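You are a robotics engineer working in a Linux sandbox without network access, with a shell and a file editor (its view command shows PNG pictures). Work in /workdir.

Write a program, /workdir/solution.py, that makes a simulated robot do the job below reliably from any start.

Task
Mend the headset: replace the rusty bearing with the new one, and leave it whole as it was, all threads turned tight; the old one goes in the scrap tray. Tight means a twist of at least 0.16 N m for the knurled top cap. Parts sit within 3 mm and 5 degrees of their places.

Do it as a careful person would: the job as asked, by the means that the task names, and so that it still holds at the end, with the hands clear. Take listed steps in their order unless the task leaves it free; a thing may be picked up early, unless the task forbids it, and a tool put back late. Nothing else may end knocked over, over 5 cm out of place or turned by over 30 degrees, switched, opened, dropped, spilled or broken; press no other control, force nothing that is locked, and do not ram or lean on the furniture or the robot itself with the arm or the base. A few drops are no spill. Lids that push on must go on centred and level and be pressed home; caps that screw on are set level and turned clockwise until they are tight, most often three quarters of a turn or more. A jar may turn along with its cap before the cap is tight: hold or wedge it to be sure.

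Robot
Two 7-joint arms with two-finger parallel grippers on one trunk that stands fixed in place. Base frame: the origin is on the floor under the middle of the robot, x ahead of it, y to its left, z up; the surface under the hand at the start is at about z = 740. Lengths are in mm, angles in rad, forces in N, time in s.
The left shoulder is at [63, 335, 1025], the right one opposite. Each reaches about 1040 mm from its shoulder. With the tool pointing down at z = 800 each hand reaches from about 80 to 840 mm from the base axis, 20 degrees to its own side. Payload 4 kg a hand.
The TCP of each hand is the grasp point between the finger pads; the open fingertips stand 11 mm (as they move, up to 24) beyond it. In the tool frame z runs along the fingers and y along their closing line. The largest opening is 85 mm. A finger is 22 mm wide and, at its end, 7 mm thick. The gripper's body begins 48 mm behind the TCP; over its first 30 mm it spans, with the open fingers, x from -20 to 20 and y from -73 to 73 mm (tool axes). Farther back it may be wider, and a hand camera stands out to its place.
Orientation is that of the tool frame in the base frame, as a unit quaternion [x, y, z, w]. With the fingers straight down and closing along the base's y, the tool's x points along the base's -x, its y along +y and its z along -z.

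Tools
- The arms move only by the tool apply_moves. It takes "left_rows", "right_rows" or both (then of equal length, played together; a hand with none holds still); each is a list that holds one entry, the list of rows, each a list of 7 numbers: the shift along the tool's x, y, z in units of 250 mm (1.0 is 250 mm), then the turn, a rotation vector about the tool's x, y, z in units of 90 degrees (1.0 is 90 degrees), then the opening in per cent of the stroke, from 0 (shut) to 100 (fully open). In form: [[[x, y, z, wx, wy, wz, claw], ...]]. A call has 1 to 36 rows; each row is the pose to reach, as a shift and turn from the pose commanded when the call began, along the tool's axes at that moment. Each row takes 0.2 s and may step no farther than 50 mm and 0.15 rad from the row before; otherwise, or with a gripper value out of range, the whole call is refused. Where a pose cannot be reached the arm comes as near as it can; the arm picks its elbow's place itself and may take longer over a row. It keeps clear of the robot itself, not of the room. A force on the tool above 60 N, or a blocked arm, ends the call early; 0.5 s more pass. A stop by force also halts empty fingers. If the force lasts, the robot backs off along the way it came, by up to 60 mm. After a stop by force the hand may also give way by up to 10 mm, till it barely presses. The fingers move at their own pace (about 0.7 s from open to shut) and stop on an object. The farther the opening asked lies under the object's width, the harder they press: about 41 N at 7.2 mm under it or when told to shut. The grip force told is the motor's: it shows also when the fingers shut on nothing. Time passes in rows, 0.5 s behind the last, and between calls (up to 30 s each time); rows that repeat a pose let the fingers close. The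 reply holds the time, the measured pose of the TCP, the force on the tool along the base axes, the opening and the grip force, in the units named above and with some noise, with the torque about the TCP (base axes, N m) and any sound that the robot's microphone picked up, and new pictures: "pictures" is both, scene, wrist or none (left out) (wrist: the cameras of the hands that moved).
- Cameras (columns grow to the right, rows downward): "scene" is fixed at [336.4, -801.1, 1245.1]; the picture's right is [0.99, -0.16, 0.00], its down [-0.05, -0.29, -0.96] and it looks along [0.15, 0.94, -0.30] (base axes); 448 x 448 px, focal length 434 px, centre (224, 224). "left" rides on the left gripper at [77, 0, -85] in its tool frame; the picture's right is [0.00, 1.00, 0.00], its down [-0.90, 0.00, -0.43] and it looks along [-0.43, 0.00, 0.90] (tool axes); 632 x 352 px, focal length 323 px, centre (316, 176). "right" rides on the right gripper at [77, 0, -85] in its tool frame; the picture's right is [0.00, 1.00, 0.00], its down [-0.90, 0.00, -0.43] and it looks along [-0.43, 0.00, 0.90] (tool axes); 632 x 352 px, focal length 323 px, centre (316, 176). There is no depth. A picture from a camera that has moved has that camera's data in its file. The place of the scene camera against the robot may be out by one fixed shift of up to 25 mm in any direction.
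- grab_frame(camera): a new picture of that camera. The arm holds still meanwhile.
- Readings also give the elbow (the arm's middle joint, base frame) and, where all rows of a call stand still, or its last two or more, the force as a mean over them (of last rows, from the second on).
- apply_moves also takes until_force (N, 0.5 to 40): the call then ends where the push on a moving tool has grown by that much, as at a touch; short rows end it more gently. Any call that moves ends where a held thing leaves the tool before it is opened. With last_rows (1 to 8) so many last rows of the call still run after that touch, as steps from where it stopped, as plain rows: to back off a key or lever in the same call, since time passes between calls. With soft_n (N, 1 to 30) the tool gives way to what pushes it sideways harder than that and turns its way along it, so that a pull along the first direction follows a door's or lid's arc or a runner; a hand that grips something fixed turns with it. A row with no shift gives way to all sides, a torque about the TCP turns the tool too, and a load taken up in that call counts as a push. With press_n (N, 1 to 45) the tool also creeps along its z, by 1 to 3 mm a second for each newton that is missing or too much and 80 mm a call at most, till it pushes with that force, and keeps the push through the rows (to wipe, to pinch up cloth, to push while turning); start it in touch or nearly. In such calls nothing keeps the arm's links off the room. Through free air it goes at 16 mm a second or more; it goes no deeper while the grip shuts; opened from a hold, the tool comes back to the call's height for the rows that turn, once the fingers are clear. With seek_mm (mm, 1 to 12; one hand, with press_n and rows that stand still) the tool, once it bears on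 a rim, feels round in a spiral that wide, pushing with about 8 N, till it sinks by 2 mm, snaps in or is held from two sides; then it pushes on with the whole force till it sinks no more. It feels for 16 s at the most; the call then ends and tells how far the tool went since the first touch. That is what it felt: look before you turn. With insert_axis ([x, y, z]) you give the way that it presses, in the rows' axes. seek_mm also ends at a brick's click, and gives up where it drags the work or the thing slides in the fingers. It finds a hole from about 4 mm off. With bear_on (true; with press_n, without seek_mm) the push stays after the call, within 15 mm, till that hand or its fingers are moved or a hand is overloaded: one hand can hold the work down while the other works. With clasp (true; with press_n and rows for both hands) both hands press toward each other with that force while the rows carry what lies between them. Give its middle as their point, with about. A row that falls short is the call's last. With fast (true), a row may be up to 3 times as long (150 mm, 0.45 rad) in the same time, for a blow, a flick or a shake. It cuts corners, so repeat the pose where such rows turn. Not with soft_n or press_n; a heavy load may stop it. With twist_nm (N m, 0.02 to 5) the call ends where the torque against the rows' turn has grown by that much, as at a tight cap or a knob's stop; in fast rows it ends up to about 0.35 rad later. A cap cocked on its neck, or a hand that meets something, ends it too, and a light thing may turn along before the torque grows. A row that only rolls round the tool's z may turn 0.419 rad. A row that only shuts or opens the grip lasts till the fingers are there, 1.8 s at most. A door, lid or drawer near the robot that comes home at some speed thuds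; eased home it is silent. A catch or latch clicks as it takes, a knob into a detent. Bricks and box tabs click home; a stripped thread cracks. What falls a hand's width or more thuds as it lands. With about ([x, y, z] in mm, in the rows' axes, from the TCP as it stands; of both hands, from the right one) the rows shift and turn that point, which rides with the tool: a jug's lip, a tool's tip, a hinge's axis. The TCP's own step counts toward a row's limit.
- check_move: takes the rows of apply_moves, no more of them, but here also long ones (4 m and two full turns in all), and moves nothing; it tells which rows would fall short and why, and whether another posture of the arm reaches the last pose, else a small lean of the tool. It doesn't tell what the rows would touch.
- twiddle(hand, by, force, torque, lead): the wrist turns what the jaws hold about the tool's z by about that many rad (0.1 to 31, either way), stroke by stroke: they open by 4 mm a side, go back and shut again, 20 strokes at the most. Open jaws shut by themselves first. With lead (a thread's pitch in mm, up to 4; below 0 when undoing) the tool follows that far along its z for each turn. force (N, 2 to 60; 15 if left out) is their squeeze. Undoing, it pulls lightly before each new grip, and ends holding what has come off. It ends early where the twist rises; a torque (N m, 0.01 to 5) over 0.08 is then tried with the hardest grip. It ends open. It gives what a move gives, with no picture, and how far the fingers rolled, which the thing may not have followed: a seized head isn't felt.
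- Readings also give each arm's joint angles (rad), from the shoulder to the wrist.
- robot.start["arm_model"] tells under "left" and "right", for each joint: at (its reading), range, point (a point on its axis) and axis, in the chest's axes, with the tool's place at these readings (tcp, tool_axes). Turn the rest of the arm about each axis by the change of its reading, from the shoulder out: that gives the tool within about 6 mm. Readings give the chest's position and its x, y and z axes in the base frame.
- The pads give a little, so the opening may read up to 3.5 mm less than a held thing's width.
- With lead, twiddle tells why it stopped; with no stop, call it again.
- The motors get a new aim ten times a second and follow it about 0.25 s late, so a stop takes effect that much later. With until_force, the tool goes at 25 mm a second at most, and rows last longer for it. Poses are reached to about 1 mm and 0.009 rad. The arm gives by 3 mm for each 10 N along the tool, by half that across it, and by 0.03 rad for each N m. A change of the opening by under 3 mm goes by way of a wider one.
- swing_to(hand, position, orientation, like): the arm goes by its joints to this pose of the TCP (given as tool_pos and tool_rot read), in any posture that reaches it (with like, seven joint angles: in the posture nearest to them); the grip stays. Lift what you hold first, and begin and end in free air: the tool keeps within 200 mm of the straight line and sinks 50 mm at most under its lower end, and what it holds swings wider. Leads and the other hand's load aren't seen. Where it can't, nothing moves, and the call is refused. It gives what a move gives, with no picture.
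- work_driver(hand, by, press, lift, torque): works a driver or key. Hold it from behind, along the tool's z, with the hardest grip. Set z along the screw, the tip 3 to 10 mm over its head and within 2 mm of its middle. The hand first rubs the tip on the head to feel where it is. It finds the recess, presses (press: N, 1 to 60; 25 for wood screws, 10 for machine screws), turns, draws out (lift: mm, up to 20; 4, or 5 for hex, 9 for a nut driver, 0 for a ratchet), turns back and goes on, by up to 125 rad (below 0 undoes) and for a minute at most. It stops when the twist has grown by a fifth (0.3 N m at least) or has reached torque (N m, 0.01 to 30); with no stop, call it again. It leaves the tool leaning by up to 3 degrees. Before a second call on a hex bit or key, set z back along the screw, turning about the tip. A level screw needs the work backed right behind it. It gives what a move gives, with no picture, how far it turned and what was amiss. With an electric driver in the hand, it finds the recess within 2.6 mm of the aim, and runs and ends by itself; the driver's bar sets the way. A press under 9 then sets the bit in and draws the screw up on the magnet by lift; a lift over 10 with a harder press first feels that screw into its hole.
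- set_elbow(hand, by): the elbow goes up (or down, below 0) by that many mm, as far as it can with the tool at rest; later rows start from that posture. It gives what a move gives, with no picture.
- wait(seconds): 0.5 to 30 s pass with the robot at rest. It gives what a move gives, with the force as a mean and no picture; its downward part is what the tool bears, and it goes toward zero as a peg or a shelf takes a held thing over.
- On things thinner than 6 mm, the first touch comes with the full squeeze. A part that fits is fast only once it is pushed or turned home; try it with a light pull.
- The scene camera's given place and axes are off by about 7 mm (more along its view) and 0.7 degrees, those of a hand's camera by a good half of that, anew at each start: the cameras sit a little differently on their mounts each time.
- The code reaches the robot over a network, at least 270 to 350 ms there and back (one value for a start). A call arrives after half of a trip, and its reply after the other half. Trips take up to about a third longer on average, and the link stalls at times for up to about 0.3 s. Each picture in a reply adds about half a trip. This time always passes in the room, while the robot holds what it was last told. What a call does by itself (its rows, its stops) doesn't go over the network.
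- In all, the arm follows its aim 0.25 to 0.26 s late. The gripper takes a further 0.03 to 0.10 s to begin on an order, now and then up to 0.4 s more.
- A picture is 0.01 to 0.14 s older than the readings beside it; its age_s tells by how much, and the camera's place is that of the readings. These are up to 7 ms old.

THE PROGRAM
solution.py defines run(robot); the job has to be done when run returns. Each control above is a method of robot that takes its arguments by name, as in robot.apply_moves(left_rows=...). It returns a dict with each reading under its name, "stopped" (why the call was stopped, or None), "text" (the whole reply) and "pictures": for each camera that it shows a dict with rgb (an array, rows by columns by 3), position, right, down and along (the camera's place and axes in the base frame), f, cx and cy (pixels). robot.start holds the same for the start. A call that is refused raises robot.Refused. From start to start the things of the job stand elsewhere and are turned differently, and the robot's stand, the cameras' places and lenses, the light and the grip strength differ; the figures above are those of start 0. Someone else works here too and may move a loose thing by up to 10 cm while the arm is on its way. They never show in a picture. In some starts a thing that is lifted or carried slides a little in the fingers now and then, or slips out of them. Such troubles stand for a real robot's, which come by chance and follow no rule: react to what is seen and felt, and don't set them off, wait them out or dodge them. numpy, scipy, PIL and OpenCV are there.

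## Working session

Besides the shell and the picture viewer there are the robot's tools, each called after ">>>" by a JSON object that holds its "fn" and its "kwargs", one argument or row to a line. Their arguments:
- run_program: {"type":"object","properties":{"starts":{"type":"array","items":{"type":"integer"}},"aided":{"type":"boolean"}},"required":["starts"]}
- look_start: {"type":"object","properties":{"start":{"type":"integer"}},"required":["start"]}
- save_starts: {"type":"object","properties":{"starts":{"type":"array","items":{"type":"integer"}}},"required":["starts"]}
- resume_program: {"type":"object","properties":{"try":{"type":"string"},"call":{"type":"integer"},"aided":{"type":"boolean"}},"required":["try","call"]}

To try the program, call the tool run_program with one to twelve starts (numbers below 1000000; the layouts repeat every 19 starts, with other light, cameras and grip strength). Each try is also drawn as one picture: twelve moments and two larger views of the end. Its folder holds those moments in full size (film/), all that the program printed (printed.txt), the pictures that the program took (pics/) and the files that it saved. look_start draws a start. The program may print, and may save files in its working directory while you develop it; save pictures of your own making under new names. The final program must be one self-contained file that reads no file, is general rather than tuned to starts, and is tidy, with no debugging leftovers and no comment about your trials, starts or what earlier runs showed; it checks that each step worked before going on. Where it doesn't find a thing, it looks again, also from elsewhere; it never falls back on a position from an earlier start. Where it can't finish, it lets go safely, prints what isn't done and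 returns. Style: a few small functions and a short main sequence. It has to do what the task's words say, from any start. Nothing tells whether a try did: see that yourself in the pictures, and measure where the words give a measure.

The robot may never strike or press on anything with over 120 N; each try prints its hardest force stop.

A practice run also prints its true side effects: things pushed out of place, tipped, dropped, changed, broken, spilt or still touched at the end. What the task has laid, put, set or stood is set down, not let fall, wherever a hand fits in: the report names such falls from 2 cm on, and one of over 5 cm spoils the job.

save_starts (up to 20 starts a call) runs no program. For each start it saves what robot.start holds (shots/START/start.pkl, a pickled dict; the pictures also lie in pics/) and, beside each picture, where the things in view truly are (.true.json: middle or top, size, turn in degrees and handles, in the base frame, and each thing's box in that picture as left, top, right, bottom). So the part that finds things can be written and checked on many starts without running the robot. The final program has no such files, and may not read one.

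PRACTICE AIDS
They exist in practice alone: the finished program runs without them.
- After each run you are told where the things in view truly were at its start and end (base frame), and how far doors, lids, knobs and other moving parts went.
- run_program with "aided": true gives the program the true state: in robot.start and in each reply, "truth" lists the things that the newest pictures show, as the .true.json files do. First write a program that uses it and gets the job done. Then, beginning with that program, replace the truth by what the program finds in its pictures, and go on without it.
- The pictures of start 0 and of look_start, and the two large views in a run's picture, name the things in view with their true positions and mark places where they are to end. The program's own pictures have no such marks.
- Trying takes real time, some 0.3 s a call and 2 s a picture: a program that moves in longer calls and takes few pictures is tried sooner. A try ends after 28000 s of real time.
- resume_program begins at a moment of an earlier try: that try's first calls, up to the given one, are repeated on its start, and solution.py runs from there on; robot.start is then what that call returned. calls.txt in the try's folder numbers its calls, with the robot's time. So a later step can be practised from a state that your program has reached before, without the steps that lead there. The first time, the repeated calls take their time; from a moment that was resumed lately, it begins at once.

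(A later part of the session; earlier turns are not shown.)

```bash
cd /workdir; grep -n "" runs/038_start101/trace.txt | awk -F: '$1>0' | grep -n "deck\|DECK" | head -3; awk '/ t431\./{f=1} f{print NR": "$0} / t70[0-9]\./{exit}' runs/038_start101/trace.txt | cut -c1-210 | head -190
```

```text
27:27:   > on_deck(view,where)
28:28:   < on_deck = [[448.4, 133.7, 75.0, 8.0, 0.0], [450.4, 133.6, 75.0, 8.0, 0.0], [452.4, 133.5, 75.0, 8.0, 0.0], [454.5, 133.4, 75.0, 8.0, 0.0], [456.5, 133.3, 75.0, 8.0, 0.0], [458.5, 133.2, 75.0, 8.0, 0.0], [460.6, 133.1, 75.0, 8.0, 0.0], [462.7, 133.0, 75.0, 8.0, 0.0], [464.8, 132.9, 75.0, 8.0, 0.0], [449.0, 135.3, 75.0, 8.0, 0.0], [451.0, 135.2, 75.0, 8.0, 0.0], [453.0, 135.1, 75.0, 8.0, 0.0], [455.1, 135.0, 75.0, 8.0, 0.0], [457.1, 134.9, 75.0, 8.0, 0.0], [459.1, 134.8, 75.0, 8.0, 0.0], [461.2, 134.7, 75.0, 8.0, 0.0], [463.3, 134.6, 75.0, 8.0, 0.0], [465.4, 134.5, 75.0, 8.0, 0.0], [467.5, 134.4, 75.0, 8.0, 0.0], [469.6, 134.3, 75.0, 8.0, 0.0], [471.7, 134.2, 75.0, 8.0, 0.0], [473.8, 134.1, 75.0, 8.0, 0.0], [476.0, 134.0, 75.0, 8.0, 0.0], [478.1, 133.9, 75.0, 8.0, 0.0], [480.3, 133.8, 75.0, 8.0, 0.0], [482.5, 133.7, 75.0, 8.0, 0.0], [484.7, 133.6, 75.0, 8.0, 0.0], [486.9, 133.5, 75.0, 8.0, 0.0], [489.1, 133.4, 75.0, 8.0, 0.0], [491.4, 133.3, 75.0, 8.0, 0.0], [493.6, 133.2, 75.0, 8.0, 0.0], [495.9, 133.1, 75.0, 8.0, 0.0], [498.2, 133.0, 75.0, 8.0, 0.0], [449.6, 136.9, 75.0, 8.0, 0.0], [451.6, 136.8, 75.0, 8.0, 0.0], [453.6, 136.7, 75.0, 8.0, 0.0], [455.7, 136.7, 75.0, 8.0, 0.0], [457.7, 136.6, 75.0, 8.0, 0.0], [459.7, 136.5, 75.0, 8.0, 0.0], [461.8, 136.4, 75.0, 8.0, 0.0], [463.9, 136.3, 75.0, 8.0, 0.0], [466.0, 136.2, 75.0, 8.0, 0.0], [468.1, 136.1, 75.0, 8.0, 0.0], [470.2, 136.0, 75.0, 8.0, 0.0], [472.3, 135.9, 75.0, 8.0, 0.0], [474.4, 135.8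, 75.0, 8.0, 0.0], [476.6, 135.7, 75.0, 8.0, 0.0], [478.7, 135.6, 75.0, 8.0, 0.0], [480.9, 135.5, 75.0, 8.0, 0.0], [483.1, 135.4, 75.0, 8.0, 0.0], [485.3, 135.3, 75.0, 8.0, 0.0], [487.5, 135.2, 75.0, 8.0, 0.0], [489.8, 135.1, 75.0, 8.0, 0.0], [492.0, 135.0, 75.0, 8.0, 0.0], [494.3, 134.9, 75.0, 8.0, 0.0], [496.5, 134.8, 75.0, 8.0, 0.0], [498.8, 134.7, 75.0, 8.0, 0.0], [501.1, 134.6, 75.0, 8.0, 0.0], [503.4, 134.5, 75.0, 8.0, 0.0], [505.8, 134.4, 75.0, 8.0, 0.0], [508.1, 134.3, 75.0, 8.0, 0.0], [510.5, 134.2, 75.0, 8.0, 0.0], [512.9, 134.1, 75.0, 8.0, 0.0], [515.2, 134.0, 75.0, 8.0, 0.0], [517.7, 133.9, 75.0, 8.0, 0.0], [520.1, 133.8, 75.0, 8.0, 0.0], [522.5, 133.7, 75.0, 8.0, 0.0], [525.0, 133.6, 75.0, 8.0, 0.0], [527.4, 133.5, 75.0, 8.0, 0.0], [529.9, 133.4, 75.0, 8.0, 0.0], [532.4, 133.3, 75.0, 8.0, 0.0], [534.9, 133.1, 75.0, 8.0, 0.0], [448.2, 138.6, 75.0, 8.0, 0.0], [450.2, 138.5, 75.0, 8.0, 0.0], [452.2, 138.5, 75.0, 8.0, 0.0], [454.2, 138.4, 75.0, 8.0, 0.0], [456.3, 138.3, 75.0, 8.0, 0.0], [458.3, 138.2, 75.0, 8.0, 0.0], [460.4, 138.1, 75.0, 8.0, 0.0], [462.4, 138.0, 75.0, 8.0, 0.0], [464.5, 137.9, 75.0, 8.0, 0.0], [466.6, 137.9, 75.0, 8.0, 0.0], [468.7, 137.8, 75.0, 8.0, 0.0], [470.8, 137.7, 75.0, 8.0, 0.0], [472.9, 137.6, 75.0, 8.0, 0.0], [475.0, 137.5, 75.0, 8.0, 0.0], [477.2, 137.4, 75.0, 8.0, 0.0], [479.4, 137.3, 75.0, 8.0, 0.0], [481.5, 137.2, 75.0, 8.0, 0.0], [483.7, 137.1, 75.0, 8.0, 0.0], [485.9, 137.0, 75.0, 8.0, 0.0], [488.2, 137.0, 75.0, 8.0, 0.0], [490.4, 136.9, 75.0, 8.0, 0.0], [492.6, 136.8, 75.0, 8.0, 0.0], [494.9, 136.7, 75.0, 8.0, 0.0], [497.2, 136.6, 75.0, 8.0, 0.0], [499.5, 136.5, 75.0, 8.0, 0.0], [501.8, 136.4, 75.0, 8.0, 0.0], [504.1, 136.3, 75.0, 8.0, 0.0], [506.4, 136.2, 75.0, 8.0, 0.0], [508.8, 136.1, 75.0, 8.0, 0.0], [511.1, 136.0, 75.0, 8.0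, 0.0], [513.5, 135.9, 75.0, 8.0, 0.0], [515.9, 135.8, 75.0, 8.0, 0.0], [518.3, 135.7, 75.0, 8.0, 0.0], [520.7, 135.6, 75.0, 8.0, 0.0], [523.2, 135.5, 75.0, 8.0, 0.0], [525.6, 135.4, 75.0, 8.0, 0.0], [528.1, 135.3, 75.0, 8.0, 0.0], [530.6, 135.2, 75.0, 8.0, 0.0], [533.1, 135.1, 75.0, 8.0, 0.0], [535.6, 135.0, 75.0, 8.0, 0.0], [448.8, 140.2, 75.0, 8.0, 0.0], [450.8, 140.2, 75.0, 8.0, 0.0], [452.8, 140.1, 75.0, 8.0, 0.0], [454.8, 140.0, 75.0, 8.0, 0.0], [456.9, 139.9, 75.0, 8.0, 0.0], [458.9, 139.8, 75.0, 8.0, 0.0], [461.0, 139.8, 75.0, 8.0, 0.0], [463.0, 139.7, 75.0, 8.0, 0.0], [465.1, 139.6, 75.0, 8.0, 0.0], [467.2, 139.5, 75.0, 8.0, 0.0], [469.3, 139.4, 75.0, 8.0, 0.0], [471.4, 139.3, 75.0, 8.0, 0.0], [473.5, 139.3, 75.0, 8.0, 0.0], [475.7, 139.2, 75.0, 8.0, 0.0], [477.8, 139.1, 75.0, 8.0, 0.0], [480.0, 139.0, 75.0, 8.0, 0.0], [482.2, 138.9, 75.0, 8.0, 0.0], [484.4, 138.8, 75.0, 8.0, 0.0], [486.6, 138.8, 75.0, 8.0, 0.0], [488.8, 138.7, 75.0, 8.0, 0.0], [491.0, 138.6, 75.0, 8.0, 0.0], [493.3, 138.5, 75.0, 8.0, 0.0], [495.5, 138.4, 75.0, 8.0, 0.0], [497.8, 138.3, 75.0, 8.0, 0.0], [500.1, 138.2, 75.0, 8.0, 0.0], [502.4, 138.1, 75.0, 8.0, 0.0], [504.7, 138.0, 75.0, 8.0, 0.0], [507.1, 137.9, 75.0, 8.0, 0.0], [509.4, 137.9, 75.0, 8.0, 0.0], [511.8, 137.8, 75.0, 8.0, 0.0], [514.1, 137.7, 75.0, 8.0, 0.0], [516.5, 137.6, 75.0, 8.0, 0.0], [519.0, 137.5, 75.0, 8.0, 0.0], [521.4, 137.4, 75.0, 8.0, 0.0], [523.8, 137.3, 75.0, 8.0, 0.0], [526.3, 137.2, 75.0, 8.0, 0.0], [528.8, 137.1, 75.0, 8.0, 0.0], [531.2, 137.0, 75.0, 8.0, 0.0], [533.8, 136.9, 75.0, 8.0, 0.0], [536.3, 136.8, 75.0, 8.0, 0.0], [449.4, 141.9, 75.0, 8.0, 0.0], [451.4, 141.8, 75.0, 8.0, 0.0], [453.4, 141.7, 75.0, 8.0, 0.0], [455.4, 141.6, 75.0, 8.0, 0.0], [457.5, 141.6, 75.0, 8.0, 0.0], [459.5, 141.5, 75.0, 8.0, 0.0], [461.6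, 141.4, 75.0, 8.0, 0.0], [463.6, 141.3, 75.0, 8.0, 0.0], [465.7, 141.3, 75.0, 8.0, 0.0], [467.8, 141.2, 75.0, 8.0, 0.0], [469.9, 141.1, 75.0, 8.0, 0.0], [472.0, 141.0, 75.0, 8.0, 0.0], [474.1, 140.9, 75.0, 8.0, 0.0], [476.3, 140.9, 75.0, 8.0, 0.0], [478.4, 140.8, 75.0, 8.0, 0.0], [480.6, 140.7, 75.0, 8.0, 0.0], [482.8, 140.6, 75.0, 8.0, 0.0], [485.0, 140.5, 75.0, 8.0, 0.0], [487.2, 140.5, 75.0, 8.0, 0.0], [489.4, 140.4, 75.0, 8.0, 0.0], [491.6, 140.3, 75.0, 8.0, 0.0], [493.9, 140.2, 75.0, 8.0, 0.0], [496.2, 140.1, 75.0, 8.0, 0.0], [498.4, 140.0, 75.0, 8.0, 0.0], [500.7, 140.0, 75.0, 8.0, 0.0], [503.0, 139.9, 75.0, 8.0, 0.0], [505.4, 139.8, 75.0, 8.0, 0.0], [507.7, 139.7, 75.0, 8.0, 0.0], [510.0, 139.6, 75.0, 8.0, 0.0], [512.4, 139.5, 75.0, 8.0, 0.0], [514.8, 139.4, 75.0, 8.0, 0.0], [517.2, 139.3, 75.0, 8.0, 0.0], [519.6, 139.3, 75.0, 8.0, 0.0], [522.0, 139.2, 75.0, 8.0, 0.0], [524.5, 139.1, 75.0, 8.0, 0.0], [526.9, 139.0, 75.0, 8.0, 0.0], [529.4, 138.9, 75.0, 8.0, 0.0], [531.9, 138.8, 75.0, 8.0, 0.0], [534.4, 138.7, 75.0, 8.0, 0.0], [536.9, 138.6, 75.0, 8.0, 0.0], [448.0, 143.5, 75.0, 8.0, 0.0], [450.0, 143.5, 75.0, 8.0, 0.0], [452.0, 143.4, 75.0, 8.0, 0.0], [454.0, 143.3, 75.0, 8.0, 0.0], [456.0, 143.3, 75.0, 8.0, 0.0], [458.1, 143.2, 75.0, 8.0, 0.0], [460.1, 143.1, 75.0, 8.0, 0.0], [462.2, 143.0, 75.0, 8.0, 0.0], [464.2, 143.0, 75.0, 8.0, 0.0], [466.3, 142.9, 75.0, 8.0, 0.0], [468.4, 142.8, 75.0, 8.0, 0.0], [470.5, 142.8, 75.0, 8.0, 0.0], [472.6, 142.7, 75.0, 8.0, 0.0], [474.7, 142.6, 75.0, 8.0, 0.0], [476.9, 142.5, 75.0, 8.0, 0.0], [479.0, 142.5, 75.0, 8.0, 0.0], [481.2, 142.4, 75.0, 8.0, 0.0], [483.4, 142.3, 75.0, 8.0, 0.0], [485.6, 142.2, 75.0, 8.0, 0.0], [487.8, 142.2, 75.0, 8.0, 0.0], [490.0, 142.1, 75.0, 8.0, 0.0], [492.3, 142.0, 75.0, 8.0, 0.0], [494.5, 141.9,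 75.0, 8.0, 0.0], [496.8, 141.8, 75.0, 8.0, 0.0], [499.1, 141.8, 75.0, 8.0, 0.0], [501.4, 141.7, 75.0, 8.0, 0.0], [503.7, 141.6, 75.0, 8.0, 0.0], [506.0, 141.5, 75.0, 8.0, 0.0], [508.3, 141.5, 75.0, 8.0, 0.0], [510.7, 141.4, 75.0, 8.0, 0.0], [513.1, 141.3, 75.0, 8.0, 0.0], [515.4, 141.2, 75.0, 8.0, 0.0], [517.8, 141.1, 75.0, 8.0, 0.0], [520.3, 141.0, 75.0, 8.0, 0.0], [522.7, 141.0, 75.0, 8.0, 0.0], [525.1, 140.9, 75.0, 8.0, 0.0], [527.6, 140.8, 75.0, 8.0, 0.0], [530.1, 140.7, 75.0, 8.0, 0.0], [532.6, 140.6, 75.0, 8.0, 0.0], [535.1, 140.5, 75.0, 8.0, 0.0], [537.6, 140.4, 75.0, 8.0, 0.0], [448.6, 145.1, 75.0, 8.0, 0.0], [450.6, 145.1, 75.0, 8.0, 0.0], [452.6, 145.0, 75.0, 8.0, 0.0], [454.6, 145.0, 75.0, 8.0, 0.0], [456.6, 144.9, 75.0, 8.0, 0.0], [458.7, 144.8, 75.0, 8.0, 0.0], [460.7, 144.8, 75.0, 8.0, 0.0], [462.8, 144.7, 75.0, 8.0, 0.0], [464.8, 144.6, 75.0, 8.0, 0.0], [466.9, 144.6, 75.0, 8.0, 0.0], [469.0, 144.5, 75.0, 8.0, 0.0], [471.1, 144.4, 75.0, 8.0, 0.0], [473.2, 144.4, 75.0, 8.0, 0.0], [475.4, 144.3, 75.0, 8.0, 0.0], [477.5, 144.2, 75.0, 8.0, 0.0], [479.7, 144.1, 75.0, 8.0, 0.0], [481.8, 144.1, 75.0, 8.0, 0.0], [484.0, 144.0, 75.0, 8.0, 0.0], [486.2, 143.9, 75.0, 8.0, 0.0], [488.4, 143.9, 75.0, 8.0, 0.0], [490.7, 143.8, 75.0, 8.0, 0.0], [492.9, 143.7, 75.0, 8.0, 0.0], [495.1, 143.6, 75.0, 8.0, 0.0], [497.4, 143.6, 75.0, 8.0, 0.0], [499.7, 143.5, 75.0, 8.0, 0.0], [502.0, 143.4, 75.0, 8.0, 0.0], [504.3, 143.4, 75.0, 8.0, 0.0], [506.6, 143.3, 75.0, 8.0, 0.0], [509.0, 143.2, 75.0, 8.0, 0.0], [511.3, 143.1, 75.0, 8.0, 0.0], [513.7, 143.1, 75.0, 8.0, 0.0], [516.1, 143.0, 75.0, 8.0, 0.0], [518.5, 142.9, 75.0, 8.0, 0.0], [520.9, 142.8, 75.0, 8.0, 0.0], [523.3, 142.7, 75.0, 8.0, 0.0], [525.8, 142.7, 75.0, 8.0, 0.0], [528.2, 142.6, 75.0, 8.0, 0.0], [530.7, 142.5, 75.0, 8.0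, 0.0], [533.2, 142.4, 75.0, 8.0, 0.0], [535.7, 142.3, 75.0, 8.0, 0.0], [449.2, 146.8, 75.0, 8.0, 0.0], [451.2, 146.7, 75.0, 8.0, 0.0], [453.2, 146.6, 75.0, 8.0, 0.0], [455.2, 146.6, 75.0, 8.0, 0.0], [457.2, 146.5, 75.0, 8.0, 0.0], [459.3, 146.5, 75.0, 8.0, 0.0], [461.3, 146.4, 75.0, 8.0, 0.0], [463.4, 146.3, 75.0, 8.0, 0.0], [465.4, 146.3, 75.0, 8.0, 0.0], [467.5, 146.2, 75.0, 8.0, 0.0], [469.6, 146.1, 75.0, 8.0, 0.0], [471.7, 146.1, 75.0, 8.0, 0.0], [473.8, 146.0, 75.0, 8.0, 0.0], [476.0, 146.0, 75.0, 8.0, 0.0], [478.1, 145.9, 75.0, 8.0, 0.0], [480.3, 145.8, 75.0, 8.0, 0.0], [482.4, 145.8, 75.0, 8.0, 0.0], [484.6, 145.7, 75.0, 8.0, 0.0], [486.8, 145.6, 75.0, 8.0, 0.0], [489.1, 145.6, 75.0, 8.0, 0.0], [491.3, 145.5, 75.0, 8.0, 0.0], [493.5, 145.4, 75.0, 8.0, 0.0], [495.8, 145.4, 75.0, 8.0, 0.0], [498.0, 145.3, 75.0, 8.0, 0.0], [500.3, 145.2, 75.0, 8.0, 0.0], [502.6, 145.2, 75.0, 8.0, 0.0], [504.9, 145.1, 75.0, 8.0, 0.0], [507.3, 145.0, 75.0, 8.0, 0.0], [509.6, 145.0, 75.0, 8.0, 0.0], [512.0, 144.9, 75.0, 8.0, 0.0], [514.3, 144.8, 75.0, 8.0, 0.0], [516.7, 144.7, 75.0, 8.0, 0.0], [519.1, 144.7, 75.0, 8.0, 0.0], [521.6, 144.6, 75.0, 8.0, 0.0], [524.0, 144.5, 75.0, 8.0, 0.0], [526.4, 144.5, 75.0, 8.0, 0.0], [528.9, 144.4, 75.0, 8.0, 0.0], [531.4, 144.3, 75.0, 8.0, 0.0], [533.9, 144.2, 75.0, 8.0, 0.0], [536.4, 144.2, 75.0, 8.0, 0.0], [449.8, 148.4, 75.0, 8.0, 0.0], [451.8, 148.3, 75.0, 8.0, 0.0], [453.8, 148.3, 75.0, 8.0, 0.0], [455.8, 148.2, 75.0, 8.0, 0.0], [457.8, 148.1, 75.0, 8.0, 0.0], [459.8, 148.1, 75.0, 8.0, 0.0], [461.9, 148.0, 75.0, 8.0, 0.0], [464.0, 148.0, 75.0, 8.0, 0.0], [466.0, 147.9, 75.0, 8.0, 0.0], [468.1, 147.9, 75.0, 8.0, 0.0], [470.2, 147.8, 75.0, 8.0, 0.0], [472.3, 147.7, 75.0, 8.0, 0.0], [474.4, 147.7, 75.0, 8.0, 0.0], [476.6, 147.6, 75.0, 8.0, 0.0], [478.7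, 147.6, 75.0, 8.0, 0.0], [480.9, 147.5, 75.0, 8.0, 0.0], [483.1, 147.5, 75.0, 8.0, 0.0], [485.3, 147.4, 75.0, 8.0, 0.0], [487.5, 147.3, 75.0, 8.0, 0.0], [489.7, 147.3, 75.0, 8.0, 0.0], [491.9, 147.2, 75.0, 8.0, 0.0], [494.1, 147.1, 75.0, 8.0, 0.0], [496.4, 147.1, 75.0, 8.0, 0.0], [498.7, 147.0, 75.0, 8.0, 0.0], [501.0, 147.0, 75.0, 8.0, 0.0], [503.3, 146.9, 75.0, 8.0, 0.0], [505.6, 146.8, 75.0, 8.0, 0.0], [507.9, 146.8, 75.0, 8.0, 0.0], [510.3, 146.7, 75.0, 8.0, 0.0], [512.6, 146.6, 75.0, 8.0, 0.0], [515.0, 146.6, 75.0, 8.0, 0.0], [517.4, 146.5, 75.0, 8.0, 0.0], [519.8, 146.4, 75.0, 8.0, 0.0], [522.2, 146.4, 75.0, 8.0, 0.0], [524.6, 146.3, 75.0, 8.0, 0.0], [527.1, 146.2, 75.0, 8.0, 0.0], [529.6, 146.2, 75.0, 8.0, 0.0], [532.0, 146.1, 75.0, 8.0, 0.0], [534.5, 146.0, 75.0, 8.0, 0.0], [537.1, 146.0, 75.0, 8.0, 0.0], [448.4, 150.0, 75.0, 8.0, 0.0], [450.4, 150.0, 75.0, 8.0, 0.0], [452.4, 149.9, 75.0, 8.0, 0.0], [454.4, 149.9, 75.0, 8.0, 0.0], [456.4, 149.8, 75.0, 8.0, 0.0], [458.4, 149.8, 75.0, 8.0, 0.0], [460.4, 149.7, 75.0, 8.0, 0.0], [462.5, 149.7, 75.0, 8.0, 0.0], [464.6, 149.6, 75.0, 8.0, 0.0], [466.6, 149.6, 75.0, 8.0, 0.0], [468.7, 149.5, 75.0, 8.0, 0.0], [470.8, 149.5, 75.0, 8.0, 0.0], [472.9, 149.4, 75.0, 8.0, 0.0], [475.1, 149.4, 75.0, 8.0, 0.0], [477.2, 149.3, 75.0, 8.0, 0.0], [479.3, 149.2, 75.0, 8.0, 0.0], [481.5, 149.2, 75.0, 8.0, 0.0], [483.7, 149.1, 75.0, 8.0, 0.0], [485.9, 149.1, 75.0, 8.0, 0.0], [488.1, 149.0, 75.0, 8.0, 0.0], [490.3, 149.0, 75.0, 8.0, 0.0], [492.5, 148.9, 75.0, 8.0, 0.0], [494.8, 148.9, 75.0, 8.0, 0.0], [497.0, 148.8, 75.0, 8.0, 0.0], [499.3, 148.8, 75.0, 8.0, 0.0], [501.6, 148.7, 75.0, 8.0, 0.0], [503.9, 148.6, 75.0, 8.0, 0.0], [506.2, 148.6, 75.0, 8.0, 0.0], [508.5, 148.5, 75.0, 8.0, 0.0], [510.9, 148.5, 75.0, 8.0, 0.0], [513.3, 148.4,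 75.0, 8.0, 0.0], [515.6, 148.3, 75.0, 8.0, 0.0], [518.0, 148.3, 75.0, 8.0, 0.0], [520.4, 148.2, 75.0, 8.0, 0.0], [522.9, 148.2, 75.0, 8.0, 0.0], [525.3, 148.1, 75.0, 8.0, 0.0], [527.7, 148.0, 75.0, 8.0, 0.0], [530.2, 148.0, 75.0, 8.0, 0.0], [532.7, 147.9, 75.0, 8.0, 0.0], [535.2, 147.9, 75.0, 8.0, 0.0], [537.7, 147.8, 75.0, 8.0, 0.0], [449.0, 151.6, 75.0, 8.0, 0.0], [451.0, 151.6, 75.0, 8.0, 0.0], [453.0, 151.5, 75.0, 8.0, 0.0], [455.0, 151.5, 75.0, 8.0, 0.0], [457.0, 151.4, 75.0, 8.0, 0.0], [459.0, 151.4, 75.0, 8.0, 0.0], [461.0, 151.4, 75.0, 8.0, 0.0], [463.1, 151.3, 75.0, 8.0, 0.0], [465.2, 151.3, 75.0, 8.0, 0.0], [467.2, 151.2, 75.0, 8.0, 0.0], [469.3, 151.2, 75.0, 8.0, 0.0], [471.4, 151.1, 75.0, 8.0, 0.0], [473.5, 151.1, 75.0, 8.0, 0.0], [475.7, 151.0, 75.0, 8.0, 0.0], [477.8, 151.0, 75.0, 8.0, 0.0], [480.0, 150.9, 75.0, 8.0, 0.0], [482.1, 150.9, 75.0, 8.0, 0.0], [484.3, 150.8, 75.0, 8.0, 0.0], [486.5, 150.8, 75.0, 8.0, 0.0], [488.7, 150.7, 75.0, 8.0, 0.0], [490.9, 150.7, 75.0, 8.0, 0.0], [493.2, 150.6, 75.0, 8.0, 0.0], [495.4, 150.6, 75.0, 8.0, 0.0], [497.7, 150.5, 75.0, 8.0, 0.0], [499.9, 150.5, 75.0, 8.0, 0.0], [502.2, 150.4, 75.0, 8.0, 0.0], [504.5, 150.4, 75.0, 8.0, 0.0], [506.8, 150.3, 75.0, 8.0, 0.0], [509.2, 150.3, 75.0, 8.0, 0.0], [511.5, 150.2, 75.0, 8.0, 0.0], [513.9, 150.2, 75.0, 8.0, 0.0], [516.3, 150.1, 75.0, 8.0, 0.0], [518.7, 150.1, 75.0, 8.0, 0.0], [521.1, 150.0, 75.0, 8.0, 0.0], [523.5, 149.9, 75.0, 8.0, 0.0], [525.9, 149.9, 75.0, 8.0, 0.0], [528.4, 149.8, 75.0, 8.0, 0.0], [530.9, 149.8, 75.0, 8.0, 0.0], [533.4, 149.7, 75.0, 8.0, 0.0], [535.9, 149.7, 75.0, 8.0, 0.0], [449.6, 153.2, 75.0, 8.0, 0.0], [451.6, 153.2, 75.0, 8.0, 0.0], [453.5, 153.1, 75.0, 8.0, 0.0], [455.6, 153.1, 75.0, 8.0, 0.0], [457.6, 153.1, 75.0, 8.0, 0.0], [459.6, 153.0, 75.0, 8.0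, 0.0], [461.6, 153.0, 75.0, 8.0, 0.0], [463.7, 152.9, 75.0, 8.0, 0.0], [465.8, 152.9, 75.0, 8.0, 0.0], [467.8, 152.9, 75.0, 8.0, 0.0], [469.9, 152.8, 75.0, 8.0, 0.0], [472.0, 152.8, 75.0, 8.0, 0.0], [474.1, 152.7, 75.0, 8.0, 0.0], [476.3, 152.7, 75.0, 8.0, 0.0], [478.4, 152.6, 75.0, 8.0, 0.0], [480.6, 152.6, 75.0, 8.0, 0.0], [482.7, 152.6, 75.0, 8.0, 0.0], [484.9, 152.5, 75.0, 8.0, 0.0], [487.1, 152.5, 75.0, 8.0, 0.0], [489.3, 152.4, 75.0, 8.0, 0.0], [491.5, 152.4, 75.0, 8.0, 0.0], [493.8, 152.3, 75.0, 8.0, 0.0], [496.0, 152.3, 75.0, 8.0, 0.0], [498.3, 152.2, 75.0, 8.0, 0.0], [500.6, 152.2, 75.0, 8.0, 0.0], [502.9, 152.2, 75.0, 8.0, 0.0], [505.2, 152.1, 75.0, 8.0, 0.0], [507.5, 152.1, 75.0, 8.0, 0.0], [509.8, 152.0, 75.0, 8.0, 0.0], [512.2, 152.0, 75.0, 8.0, 0.0], [514.5, 151.9, 75.0, 8.0, 0.0], [516.9, 151.9, 75.0, 8.0, 0.0], [519.3, 151.8, 75.0, 8.0, 0.0], [52< truncated 29972 characters >0, 0.0], [451.2, 189.5, 79.2, 8.0, 0.0], [453.2, 189.6, 79.2, 8.0, 0.0], [455.1, 189.6, 79.2, 8.0, 0.0], [457.1, 189.7, 79.2, 8.0, 0.0], [459.0, 189.8, 79.2, 8.0, 0.0], [461.0, 189.9, 79.2, 8.0, 0.0], [463.0, 189.9, 79.2, 8.0, 0.0], [465.0, 190.0, 79.2, 8.0, 0.0], [467.0, 190.1, 79.2, 8.0, 0.0], [469.1, 190.2, 79.2, 8.0, 0.0], [471.1, 190.2, 79.2, 8.0, 0.0], [473.1, 190.3, 79.2, 8.0, 0.0], [475.2, 190.4, 79.2, 8.0, 0.0], [477.3, 190.5, 79.2, 8.0, 0.0], [479.4, 190.6, 79.2, 8.0, 0.0], [481.5, 190.6, 79.2, 8.0, 0.0], [483.6, 190.7, 79.2, 8.0, 0.0], [485.7, 190.8, 79.2, 8.0, 0.0], [487.8, 190.9, 79.2, 8.0, 0.0], [490.0, 191.0, 79.2, 8.0, 0.0], [492.1, 191.0, 79.2, 8.0, 0.0], [494.3, 191.1, 79.2, 8.0, 0.0], [496.5, 191.2, 79.2, 8.0, 0.0], [498.7, 191.3, 79.2, 8.0, 0.0], [500.9, 191.4, 79.2, 8.0, 0.0], [503.2, 191.5, 79.2, 8.0, 0.0], [505.4, 191.6, 79.2, 8.0, 0.0], [507.7, 191.6, 79.2, 8.0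, 0.0], [509.9, 191.7, 79.2, 8.0, 0.0], [512.2, 191.8, 79.2, 8.0, 0.0], [514.5, 191.9, 79.2, 8.0, 0.0], [516.8, 192.0, 79.2, 8.0, 0.0], [519.2, 192.1, 79.2, 8.0, 0.0], [521.5, 192.2, 79.2, 8.0, 0.0], [523.9, 192.3, 79.2, 8.0, 0.0], [526.2, 192.3, 79.2, 8.0, 0.0], [528.6, 192.4, 79.2, 8.0, 0.0], [531.0, 192.5, 79.2, 8.0, 0.0], [533.5, 192.6, 79.2, 8.0, 0.0], [535.9, 192.7, 79.2, 8.0, 0.0], [448.0, 190.9, 79.2, 8.0, 0.0], [449.9, 191.0, 79.2, 8.0, 0.0], [451.8, 191.0, 79.2, 8.0, 0.0], [453.7, 191.1, 79.2, 8.0, 0.0], [455.7, 191.2, 79.2, 8.0, 0.0], [457.7, 191.3, 79.2, 8.0, 0.0], [459.6, 191.4, 79.2, 8.0, 0.0], [461.6, 191.4, 79.2, 8.0, 0.0], [463.6, 191.5, 79.2, 8.0, 0.0], [465.6, 191.6, 79.2, 8.0, 0.0], [467.6, 191.7, 79.2, 8.0, 0.0], [469.6, 191.8, 79.2, 8.0, 0.0], [471.7, 191.8, 79.2, 8.0, 0.0], [473.7, 191.9, 79.2, 8.0, 0.0], [475.8, 192.0, 79.2, 8.0, 0.0], [477.9, 192.1, 79.2, 8.0, 0.0], [480.0, 192.2, 79.2, 8.0, 0.0], [482.1, 192.3, 79.2, 8.0, 0.0], [484.2, 192.3, 79.2, 8.0, 0.0], [486.3, 192.4, 79.2, 8.0, 0.0], [488.4, 192.5, 79.2, 8.0, 0.0], [490.6, 192.6, 79.2, 8.0, 0.0], [492.7, 192.7, 79.2, 8.0, 0.0], [494.9, 192.8, 79.2, 8.0, 0.0], [497.1, 192.9, 79.2, 8.0, 0.0], [448.5, 192.4, 79.2, 8.0, 0.0], [450.5, 192.5, 79.2, 8.0, 0.0], [452.4, 192.6, 79.2, 8.0, 0.0], [454.3, 192.7, 79.2, 8.0, 0.0], [456.3, 192.8, 79.2, 8.0, 0.0], [503.2, 193.0, 83.4, 8.0, 0.0], [505.5, 193.1, 83.4, 8.0, 0.0], [507.7, 193.2, 83.4, 8.0, 0.0], [510.0, 193.3, 83.4, 8.0, 0.0], [512.2, 193.4, 83.4, 8.0, 0.0], [514.5, 193.5, 83.4, 8.0, 0.0], [516.8, 193.6, 83.4, 8.0, 0.0], [519.1, 193.7, 83.4, 8.0, 0.0], [521.4, 193.8, 83.4, 8.0, 0.0], [523.8, 194.0, 83.4, 8.0, 0.0], [526.1, 194.1, 83.4, 8.0, 0.0], [528.5, 194.2, 83.4, 8.0, 0.0], [530.9, 194.3, 83.4, 8.0, 0.0], [533.3, 194.4, 83.4, 8.0, 0.0], [535.7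, 194.5, 83.4, 8.0, 0.0]]
34:34:   > on_deck(view,where)
214: #107 t431.1   until_f=3 [502.1, 160.6, 102.1] [-90.0, 15.1] F 0.6  op 40.1 j1 0.522 row 16 : TOUCH  
215: #108 t436.8    [502.2, 160.8, 102.4] [-90.0, 15.1] F 1.3  op 54.2 j1 0.522   
216: #109 t438.2    [503.1, 147.9, 151.7] [-90.0, 14.8] F 0.8  op 54.2 j1 0.503   
217: > bring(rusty bearing,scrap)
218:  > feel_top(rusty bearing)
219:   #110 t443.5    [500.3, -40.1, 320.4] [-20.1, 0.2] F 1.1  op 32.5 j1 0.237   PIC30
220:   #111 t449.2   until_f=5 [499.0, -39.1, 242.4] [-20.2, 0.0] F 0.8  op 32.5 j1 0.213 row 23 : TOUCH  
221:  < feel_top = 219.28
222:  #112 t450.6    [498.9, -39.0, 242.4] [-20.2, 0.0] F 1.6  op 54.2 j1 0.211   
223:  #113 t452.3    [497.8, -39.4, 321.0] [-20.0, -0.4] F 1.0  op 54.2 j1 0.246   
224:  > pick_up(rusty bearing)
225:   > locate(rusty bearing)
226:    #114 t454.8    [350.8, -39.5, 241.5] [-19.8, -0.2] F 1.1  op 85.4 j1 0.236   PIC31
227:     > on_deck(view,where)
228:     < on_deck = [[455.2, 132.5, 75.0, 8.0, -0.0], [457.2, 132.4, 75.0, 8.0, -0.0], [459.2, 132.3, 75.0, 8.0, -0.0], [461.3, 132.2, 75.0, 8.0, -0.0], [463.3, 132.1, 75.0, 8.0, -0.0], [465.4, 132.0, 75.0, 8.
229:    < guess = [499.8, 166.0, 79.2, 8.0, -0.0]
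230:    > examine(rusty bearing,[499.8, 166.0, 79.2, 8.0, -0.0])
231:     #115 t458.4    [405.3, 146.0, 180.7] [-19.8, -0.2] F 0.4  op 85.4 j1 0.66   PIC32
232:     #116 t460.4    [441.3, 240.2, 176.3] [-19.8, -0.2] F 0.6  op 85.4 j1 0.885   PIC33
233:     < triangulate((view,view),brown,where) = ([520.3, 156.3, 14.0, 0.0, 0.0],0.08)
234:     > on_deck(view,where)
235:     < on_deck = [[482.9, 148.2, 75.0, 8.0, -0.0], [484.5, 147.3, 75.0, 8.0, -0.0], [486.2, 146.5, 75.0, 8.0, -0.0], [487.8, 145.7, 75.0, 8.0, -0.0], [489.5, 144.8, 75.0, 8.0, -0.0], [491.2, 144.0, 75.0, 8.
236:    < examine = True
237:      pose [502.4, 166.8, 76.4, 8.0, -0.0] flipped False TRUE None
238:   < locate = True
239:   #117 t469.0    [504.3, 166.8, 147.4] [-90.3, -0.0] F 1.1  op 54.5 j1 0.721   
240:   #118 t471.9   until_f=8 [503.0, 166.1, 98.3] [-90.1, -0.0] F 1.1  op 54.5 j1 0.71   
241:   #119 t473.1    [502.7, 166.1, 98.5] [-90.1, -0.0] F 0.9  op 54.5 j1 0.71   
242:   #120 t474.6    [503.4, 166.5, 100.6] [-90.2, 0.1] F 4.1  op 40.6 j1 0.71   
243:   #121 t476.0    [500.4, 166.6, 149.5] [-90.2, 0.2] F 0.6  op 30.4 j1 0.724   
244:  < pick_up = False
245:  > feel_top(rusty bearing)
246:   #122 t481.6    [499.9, -39.6, 320.4] [-20.1, 0.1] F 0.7  op 32.7 j1 0.222   PIC34
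247:   #123 t487.4   until_f=5 [500.2, -38.5, 242.5] [-19.7, 0.1] F 1.3  op 32.7 j1 0.194 row 23 : TOUCH  
248:  < feel_top = 219.38
249:  #124 t489.0    [500.1, -38.4, 242.5] [-19.7, 0.0] F 1.3  op 54.5 j1 0.194   
250:  #125 t490.8    [500.3, -39.5, 319.8] [-19.7, 0.0] F 1.1  op 54.5 j1 0.225   
251:  > pick_up(rusty bearing)
252:   > locate(rusty bearing)
253:    #126 t493.3    [351.9, -40.3, 239.0] [-20.0, 0.0] F 1.0  op 85.3 j1 0.201   PIC35
254:     > on_deck(view,where)
255:     < on_deck = [[455.8, 130.9, 75.0, 8.0, -0.0], [456.4, 132.5, 75.0, 8.0, -0.0], [458.4, 132.4, 75.0, 8.0, -0.0], [460.4, 132.3, 75.0, 8.0, -0.0], [462.4, 132.2, 75.0, 8.0, -0.0], [464.4, 132.1, 75.0, 8.
256:    < guess = [501.6, 161.6, 79.2, 8.0, -0.0]
257:    > examine(rusty bearing,[501.6, 161.6, 79.2, 8.0, -0.0])
258:     #127 t496.3    [408.4, 143.0, 176.8] [-20.0, 0.0] F 0.6  op 85.3 j1 0.637   PIC36
259:     #128 t498.4    [443.4, 235.8, 177.9] [-20.0, 0.0] F 0.7  op 85.3 j1 0.864   PIC37
260:     < triangulate((view,view),brown,where) = ([524.0, 155.1, 14.0, 0.0, 0.0],0.08)
261:     > on_deck(view,where)
262:     < on_deck = [[485.1, 143.3, 75.0, 8.0, -0.0], [486.7, 142.5, 75.0, 8.0, -0.0], [488.3, 141.6, 75.0, 8.0, -0.0], [490.0, 140.8, 75.0, 8.0, -0.0], [491.7, 139.9, 75.0, 8.0, -0.0], [493.3, 139.1, 75.0, 8.
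263:    < examine = True
264:      pose [504.4, 162.8, 75.9, 8.0, -0.0] flipped False TRUE None
265:   < locate = True
266:   #129 t505.2    [505.4, 162.6, 149.0] [-89.8, 0.1] F 1.6  op 54.5 j1 0.698   
267:   #130 t508.1   until_f=8 [503.9, 161.9, 97.2] [-90.0, 0.1] F 0.2  op 54.5 j1 0.688   
268:   #131 t509.3    [504.2, 162.3, 98.8] [-90.0, 0.1] F 0.7  op 54.5 j1 0.688   
269:   #132 t510.5    [505.2, 162.2, 99.1] [-89.8, 0.1] F 0.7  op 54.5 j1 0.688   
270:   #133 t511.7    [504.1, 163.2, 98.1] [-89.8, 0.1] F 0.8  op 54.5 j1 0.689   
271:   #134 t512.9    [504.7, 162.0, 98.4] [-90.5, 0.1] F 0.2  op 54.5 j1 0.688   
272:   #135 t514.3    [504.7, 162.5, 100.1] [-90.5, 0.2] F 3.3  op 40.5 j1 0.688   
273:   #136 t515.8    [503.6, 160.7, 148.3] [-89.8, -0.3] F 1.1  op 40.5 j1 0.702   
274:  < pick_up = True
275:  > park(rusty bearing)
276:   > set_down(rusty bearing,[299.9, -89.0],0)
277:    #137 t521.0    [296.1, -89.2, 40.2] [-20.1, -8.0] F 2.0  op 40.5 j1 0.524   
278:    #138 t523.3   until_f=3 [296.6, -86.9, 24.2] [-20.1, -8.0] F 1.6  op 40.5 j1 0.567 row 7 : TOUCH  
279:    #139 t524.7    [296.7, -86.9, 24.3] [-20.2, -8.2] F 1.0  op 52.3 j1 0.579   
280:    #140 t526.1    [297.1, -85.7, 74.0] [-20.1, -8.0] F 0.9  op 52.3 j1 0.445   PIC38
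281:    < confirm = True
282:      pose [299.6, -87.6, 0.0, 0.0, 0.0] flipped False TRUE None
283:   < set_down = True
284:  < park = True
285:  > pick_up(rusty bearing)
286:   > locate(rusty bearing)
287:    #141 t528.1    [299.5, -87.3, 72.5] [-19.6, 0.0] F 1.0  op 54.6 j1 0.243   PIC39
288:    < confirm = True
289:      pose [299.4, -87.8, 0.0, 0.0, 0.0] flipped False TRUE None
290:   < locate = True
291:   #142 t529.4    [300.5, -88.4, 71.8] [-20.1, 0.3] F 1.2  op 54.6 j1 0.237   
292:   #143 t532.3   until_f=8 [299.1, -87.8, 21.7] [-19.9, 0.2] F 1.0  op 54.6 j1 0.354   
293:   #144 t533.5    [300.1, -87.3, 22.6] [-19.9, 0.2] F 0.7  op 54.6 j1 0.353   
294:   #145 t534.7    [299.8, -88.0, 23.0] [-19.9, 0.2] F 0.7  op 54.6 j1 0.351   
295:   #146 t536.0    [299.2, -88.1, 23.3] [-19.9, 0.2] F 0.4  op 54.6 j1 0.351   
296:   #147 t537.2    [299.3, -88.7, 22.5] [-19.9, -0.2] F 1.2  op 54.6 j1 0.365   
297:   #148 t538.6    [299.4, -88.5, 22.8] [-19.9, -0.2] F 0.9  op 40.5 j1 0.363   
298:   #149 t540.1    [299.9, -87.4, 73.0] [-20.0, -0.2] F 0.5  op 40.5 j1 0.25   
299:  < pick_up = True
300:  > scrap(rusty bearing)
301:   > set_down(rusty bearing,[325.1, 285.4],4)
302:    #150 t543.5    [327.0, 283.9, 43.3] [-19.9, -0.2] F 1.0  op 40.5 j1 0.96   
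303:    #151 t545.8   until_f=3 [325.5, 285.6, 26.4] [-19.9, -0.2] F 0.8  op 40.5 j1 0.963 row 7 : TOUCH  
304:    #152 t547.4    [324.6, 284.8, 26.5] [-19.9, -0.2] F 1.4  op 52.4 j1 0.963   
305:    #153 t548.9    [325.4, 286.1, 76.3] [-20.0, 0.1] F 0.8  op 52.4 j1 0.969   PIC40
306:    < confirm = True
307:      pose [325.2, 285.2, 4.0, 0.0, 0.0] flipped False TRUE None
308:   < set_down = True
309:   > find_tray()
310:    #154 t551.0    [287.1, 198.1, 169.2] [-20.0, 0.1] F 0.6  op 52.4 j1 0.834   PIC41
311:    > look_for(scrap tray,spot_tray)
312:    < look_for = [331.4, 303.0]
313:  < scrap = True
314: > pick_up(new bearing)
315:  > locate(new bearing)
316:   #155 t554.5    [315.3, -169.6, 78.2] [-19.9, 0.2] F 0.7  op 54.2 j1 -0.014   PIC42
317:   < confirm = True
318:     pose [315.2, -169.5, 10.0, 0.0, 0.0] flipped False TRUE None
319:  < locate = True
320:  #156 t556.0    [316.0, -168.5, 76.7] [-19.9, 0.2] F 0.7  op 54.2 j1 -0.007   
321:  #157 t558.8   until_f=8 [315.0, -169.8, 27.0] [-20.0, 0.2] F 0.9  op 54.2 j1 0.147   
322:  #158 t560.2    [315.0, -169.6, 27.2] [-19.9, -0.2] F 2.1  op 40.5 j1 0.162   
323:  #159 t561.7    [316.2, -168.7, 77.3] [-19.9, -0.2] F 0.2  op 40.5 j1 0.005   
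324: < pick_up = True
325: #160 t565.8    [500.0, -37.5, 318.1] [-20.0, -0.3] F 1.8  op 39.7 j1 0.211   PIC43
326:   held [-0.2, -0.0, 15.2] tilt 0.00
327: > enter(new bearing,276)
328:  #161 t570.4    [498.6, -40.9, 292.7] [-20.0, -0.2] F 1.0  op 39.7 j1 0.187   
329:  > moment()
330:  < moment = [0.0, 0.0, -0.0]
331:  #162 t573.4   until_f=2.5 [499.7, -39.8, 278.8] [-20.0, 0.1] F 1.1  op 39.7 j1 0.187   
332: < enter = True
333: #163 t574.6   until_f=9 [499.5, -39.8, 272.9] [-20.1, 0.1] F 0.8  op 39.7 j1 0.185   
334: #164 t577.5   until_f=20 [499.4, -40.4, 320.4] [-20.0, 0.2] F 0.3  op 39.7 j1 0.197   
335: #165 t578.7    [499.5, -40.5, 320.0] [-20.0, 0.2] F 0.8  op 39.7 j1 0.197   PIC44
336:   held [-0.5, -0.3, 9.9] tilt 0.00
337: #166 t582.2    [499.9, -39.3, 320.3] [-20.1, -0.0] F 0.5  op 39.7 j1 0.213   PIC45
338:   held [-0.5, -0.2, 9.9] tilt 0.00
339: > enter(new bearing,276)
340:  #167 t587.0    [499.3, -37.3, 286.5] [-20.1, -0.0] F 0.7  op 39.7 j1 0.19   
341:  > moment()
342:  < moment = [0.0, -0.0, -0.0]
343:  #168 t588.8   until_f=2.5 [499.5, -37.7, 284.3] [-20.1, 0.1] F 0.4  op 39.7 j1 0.188 row 5 : TOUCH  
344:  #169 t590.9   press_n=4 [499.5, -37.7, 284.1] [-20.1, -0.2] F 3.9  op 39.7 j1 0.19   
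345:  > moment()
346:  < moment = [-0.1, -0.0, -0.0]
347:  #170 t592.5    [499.2, -37.7, 284.5] [-19.7, 0.2] F 3.5  op 39.7 j1 0.18   
348:  > moment()
349:  < moment = [-0.0, -0.0, -0.0]
350:  #171 t595.4   until_f=2.5 [499.6, -38.6, 276.8] [-20.1, 0.2] F 1.6  op 39.7 j1 0.175 row 10 : TOUCH  
351: < enter = True
352: #172 t596.9   until_f=9 [499.6, -38.6, 267.7] [-20.1, -0.2] F 3.1  op 39.7 j1 0.18   
353: #173 t599.9   until_f=20 [499.5, -38.2, 319.7] [-19.7, 0.0] F 1.0  op 39.7 j1 0.215   
354: #174 t601.1    [499.7, -38.7, 319.9] [-19.7, 0.2] F 1.0  op 39.7 j1 0.201   PIC46
355:   held [-0.5, -0.2, 9.9] tilt 0.00
356: > bring(new bearing,put_on)
357:  > put_on(new bearing)
358:   #175 t604.4    [499.7, -38.6, 319.7] [-19.7, 0.2] F 0.5  op 39.7 j1 0.201   PIC47
359:     held [-0.7, -0.1, 9.9] tilt 0.00
360:   > enter(new bearing,276)
361:    #176 t609.0    [499.2, -39.1, 286.9] [-20.1, 0.2] F 1.3  op 39.7 j1 0.182   
362:    > moment()
363:    < moment = [0.0, -0.0, -0.0]
364:    #177 t612.1   until_f=2.5 [499.2, -38.6, 273.5] [-20.3, -0.2] F 1.4  op 39.7 j1 0.183   
365:   < enter = True
366:   #178 t615.2   until_f=9 [499.8, -39.1, 241.6] [-20.3, -0.2] F 1.5  op 39.7 j1 0.175 row 12 : TOUCH  
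367:   #179 t616.6   until_f=9 [499.5, -38.9, 241.5] [-19.9, -0.0] F 0.4  op 39.7 j1 0.173 row 3 : TOUCH  
368:   #180 t618.1   until_f=9 [499.4, -38.9, 241.5] [-19.9, -0.0] F 1.2  op 39.7 j1 0.173 row 3 : TOUCH  
369:   #181 t622.2   until_f=20 [499.6, -38.2, 320.0] [-19.9, 0.0] F 0.6  op 39.7 j1 0.211   
370:   > park(new bearing)
371:    > set_down(new bearing,[299.9, -89.0],0)
372:     #182 t626.3    [297.3, -89.0, 23.2] [-19.9, -0.0] F 0.5  op 39.7 j1 0.393   
373:     #183 t627.6   until_f=3 [298.9, -88.1, 22.7] [-19.9, 0.0] F 0.8  op 39.7 j1 0.393 row 2 : TOUCH  
374:      #184 t628.9    [299.3, -87.9, 22.6] [-19.9, 0.0] F 0.4  op 39.7 j1 0.391   PIC48
375:       held [-2.2, 0.4, 9.9] tilt 0.00
376:    < set_down = False
377:   < park = False
378:  < put_on = False
379:  > put_on(new bearing)
380:   #185 t635.0    [498.0, -39.8, 320.8] [-19.9, -0.0] F 0.7  op 39.5 j1 0.208   PIC49
381:     held [0.0, -0.2, 4.1] tilt 0.00
382:   > enter(new bearing,276)
383:    #186 t639.6    [500.7, -38.9, 280.0] [-20.4, 0.4] F 1.0  op 39.5 j1 0.183   
384:    > moment()
385:    < moment = [-0.0, -0.0, 0.0]
386:    #187 t642.6   until_f=2.5 [500.1, -39.4, 267.8] [-20.0, 0.1] F 0.7  op 39.5 j1 0.18   
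387:   < enter = True
388:   #188 t645.5   until_f=9 [500.0, -39.5, 241.7] [-20.0, 0.1] F 2.2  op 39.5 j1 0.175 row 10 : TOUCH  
389:   #189 t646.9   until_f=9 [500.0, -39.5, 241.7] [-20.0, 0.1] F 1.4  op 39.5 j1 0.175 row 3 : TOUCH  
390:   #190 t648.3   until_f=9 [500.1, -39.3, 241.7] [-20.0, 0.0] F 1.3  op 39.5 j1 0.178 row 3 : TOUCH  
391:   #191 t652.4   until_f=20 [500.3, -39.5, 320.1] [-20.0, 0.0] F 0.5  op 39.5 j1 0.213   
392:   > park(new bearing)
393:    > set_down(new bearing,[299.9, -89.0],0)
394:     #192 t656.5    [299.2, -89.7, 22.6] [-20.1, -0.1] F 9.1  op 39.5 j1 0.396   
395:     #193 t657.6   until_f=3 [299.4, -90.1, 22.7] [-20.0, 0.0] F 2.8  op 39.5 j1 0.393 row 2 : TOUCH  
396:      #194 t658.9    [301.0, -88.6, 22.5] [-20.0, 0.0] F 0.8  op 39.5 j1 0.393   PIC50
397:       held [-1.1, 0.1, -0.0] tilt 0.00
398:    < set_down = False
399:   < park = False
400:  < put_on = False
401:  > put_on(new bearing)
402:   #195 t665.4    [498.4, -37.4, 318.2] [-20.0, -0.1] F 1.2  op 39.5 j1 0.216   PIC51
403:     held [-0.7, -0.2, -2.3] tilt 0.00
```

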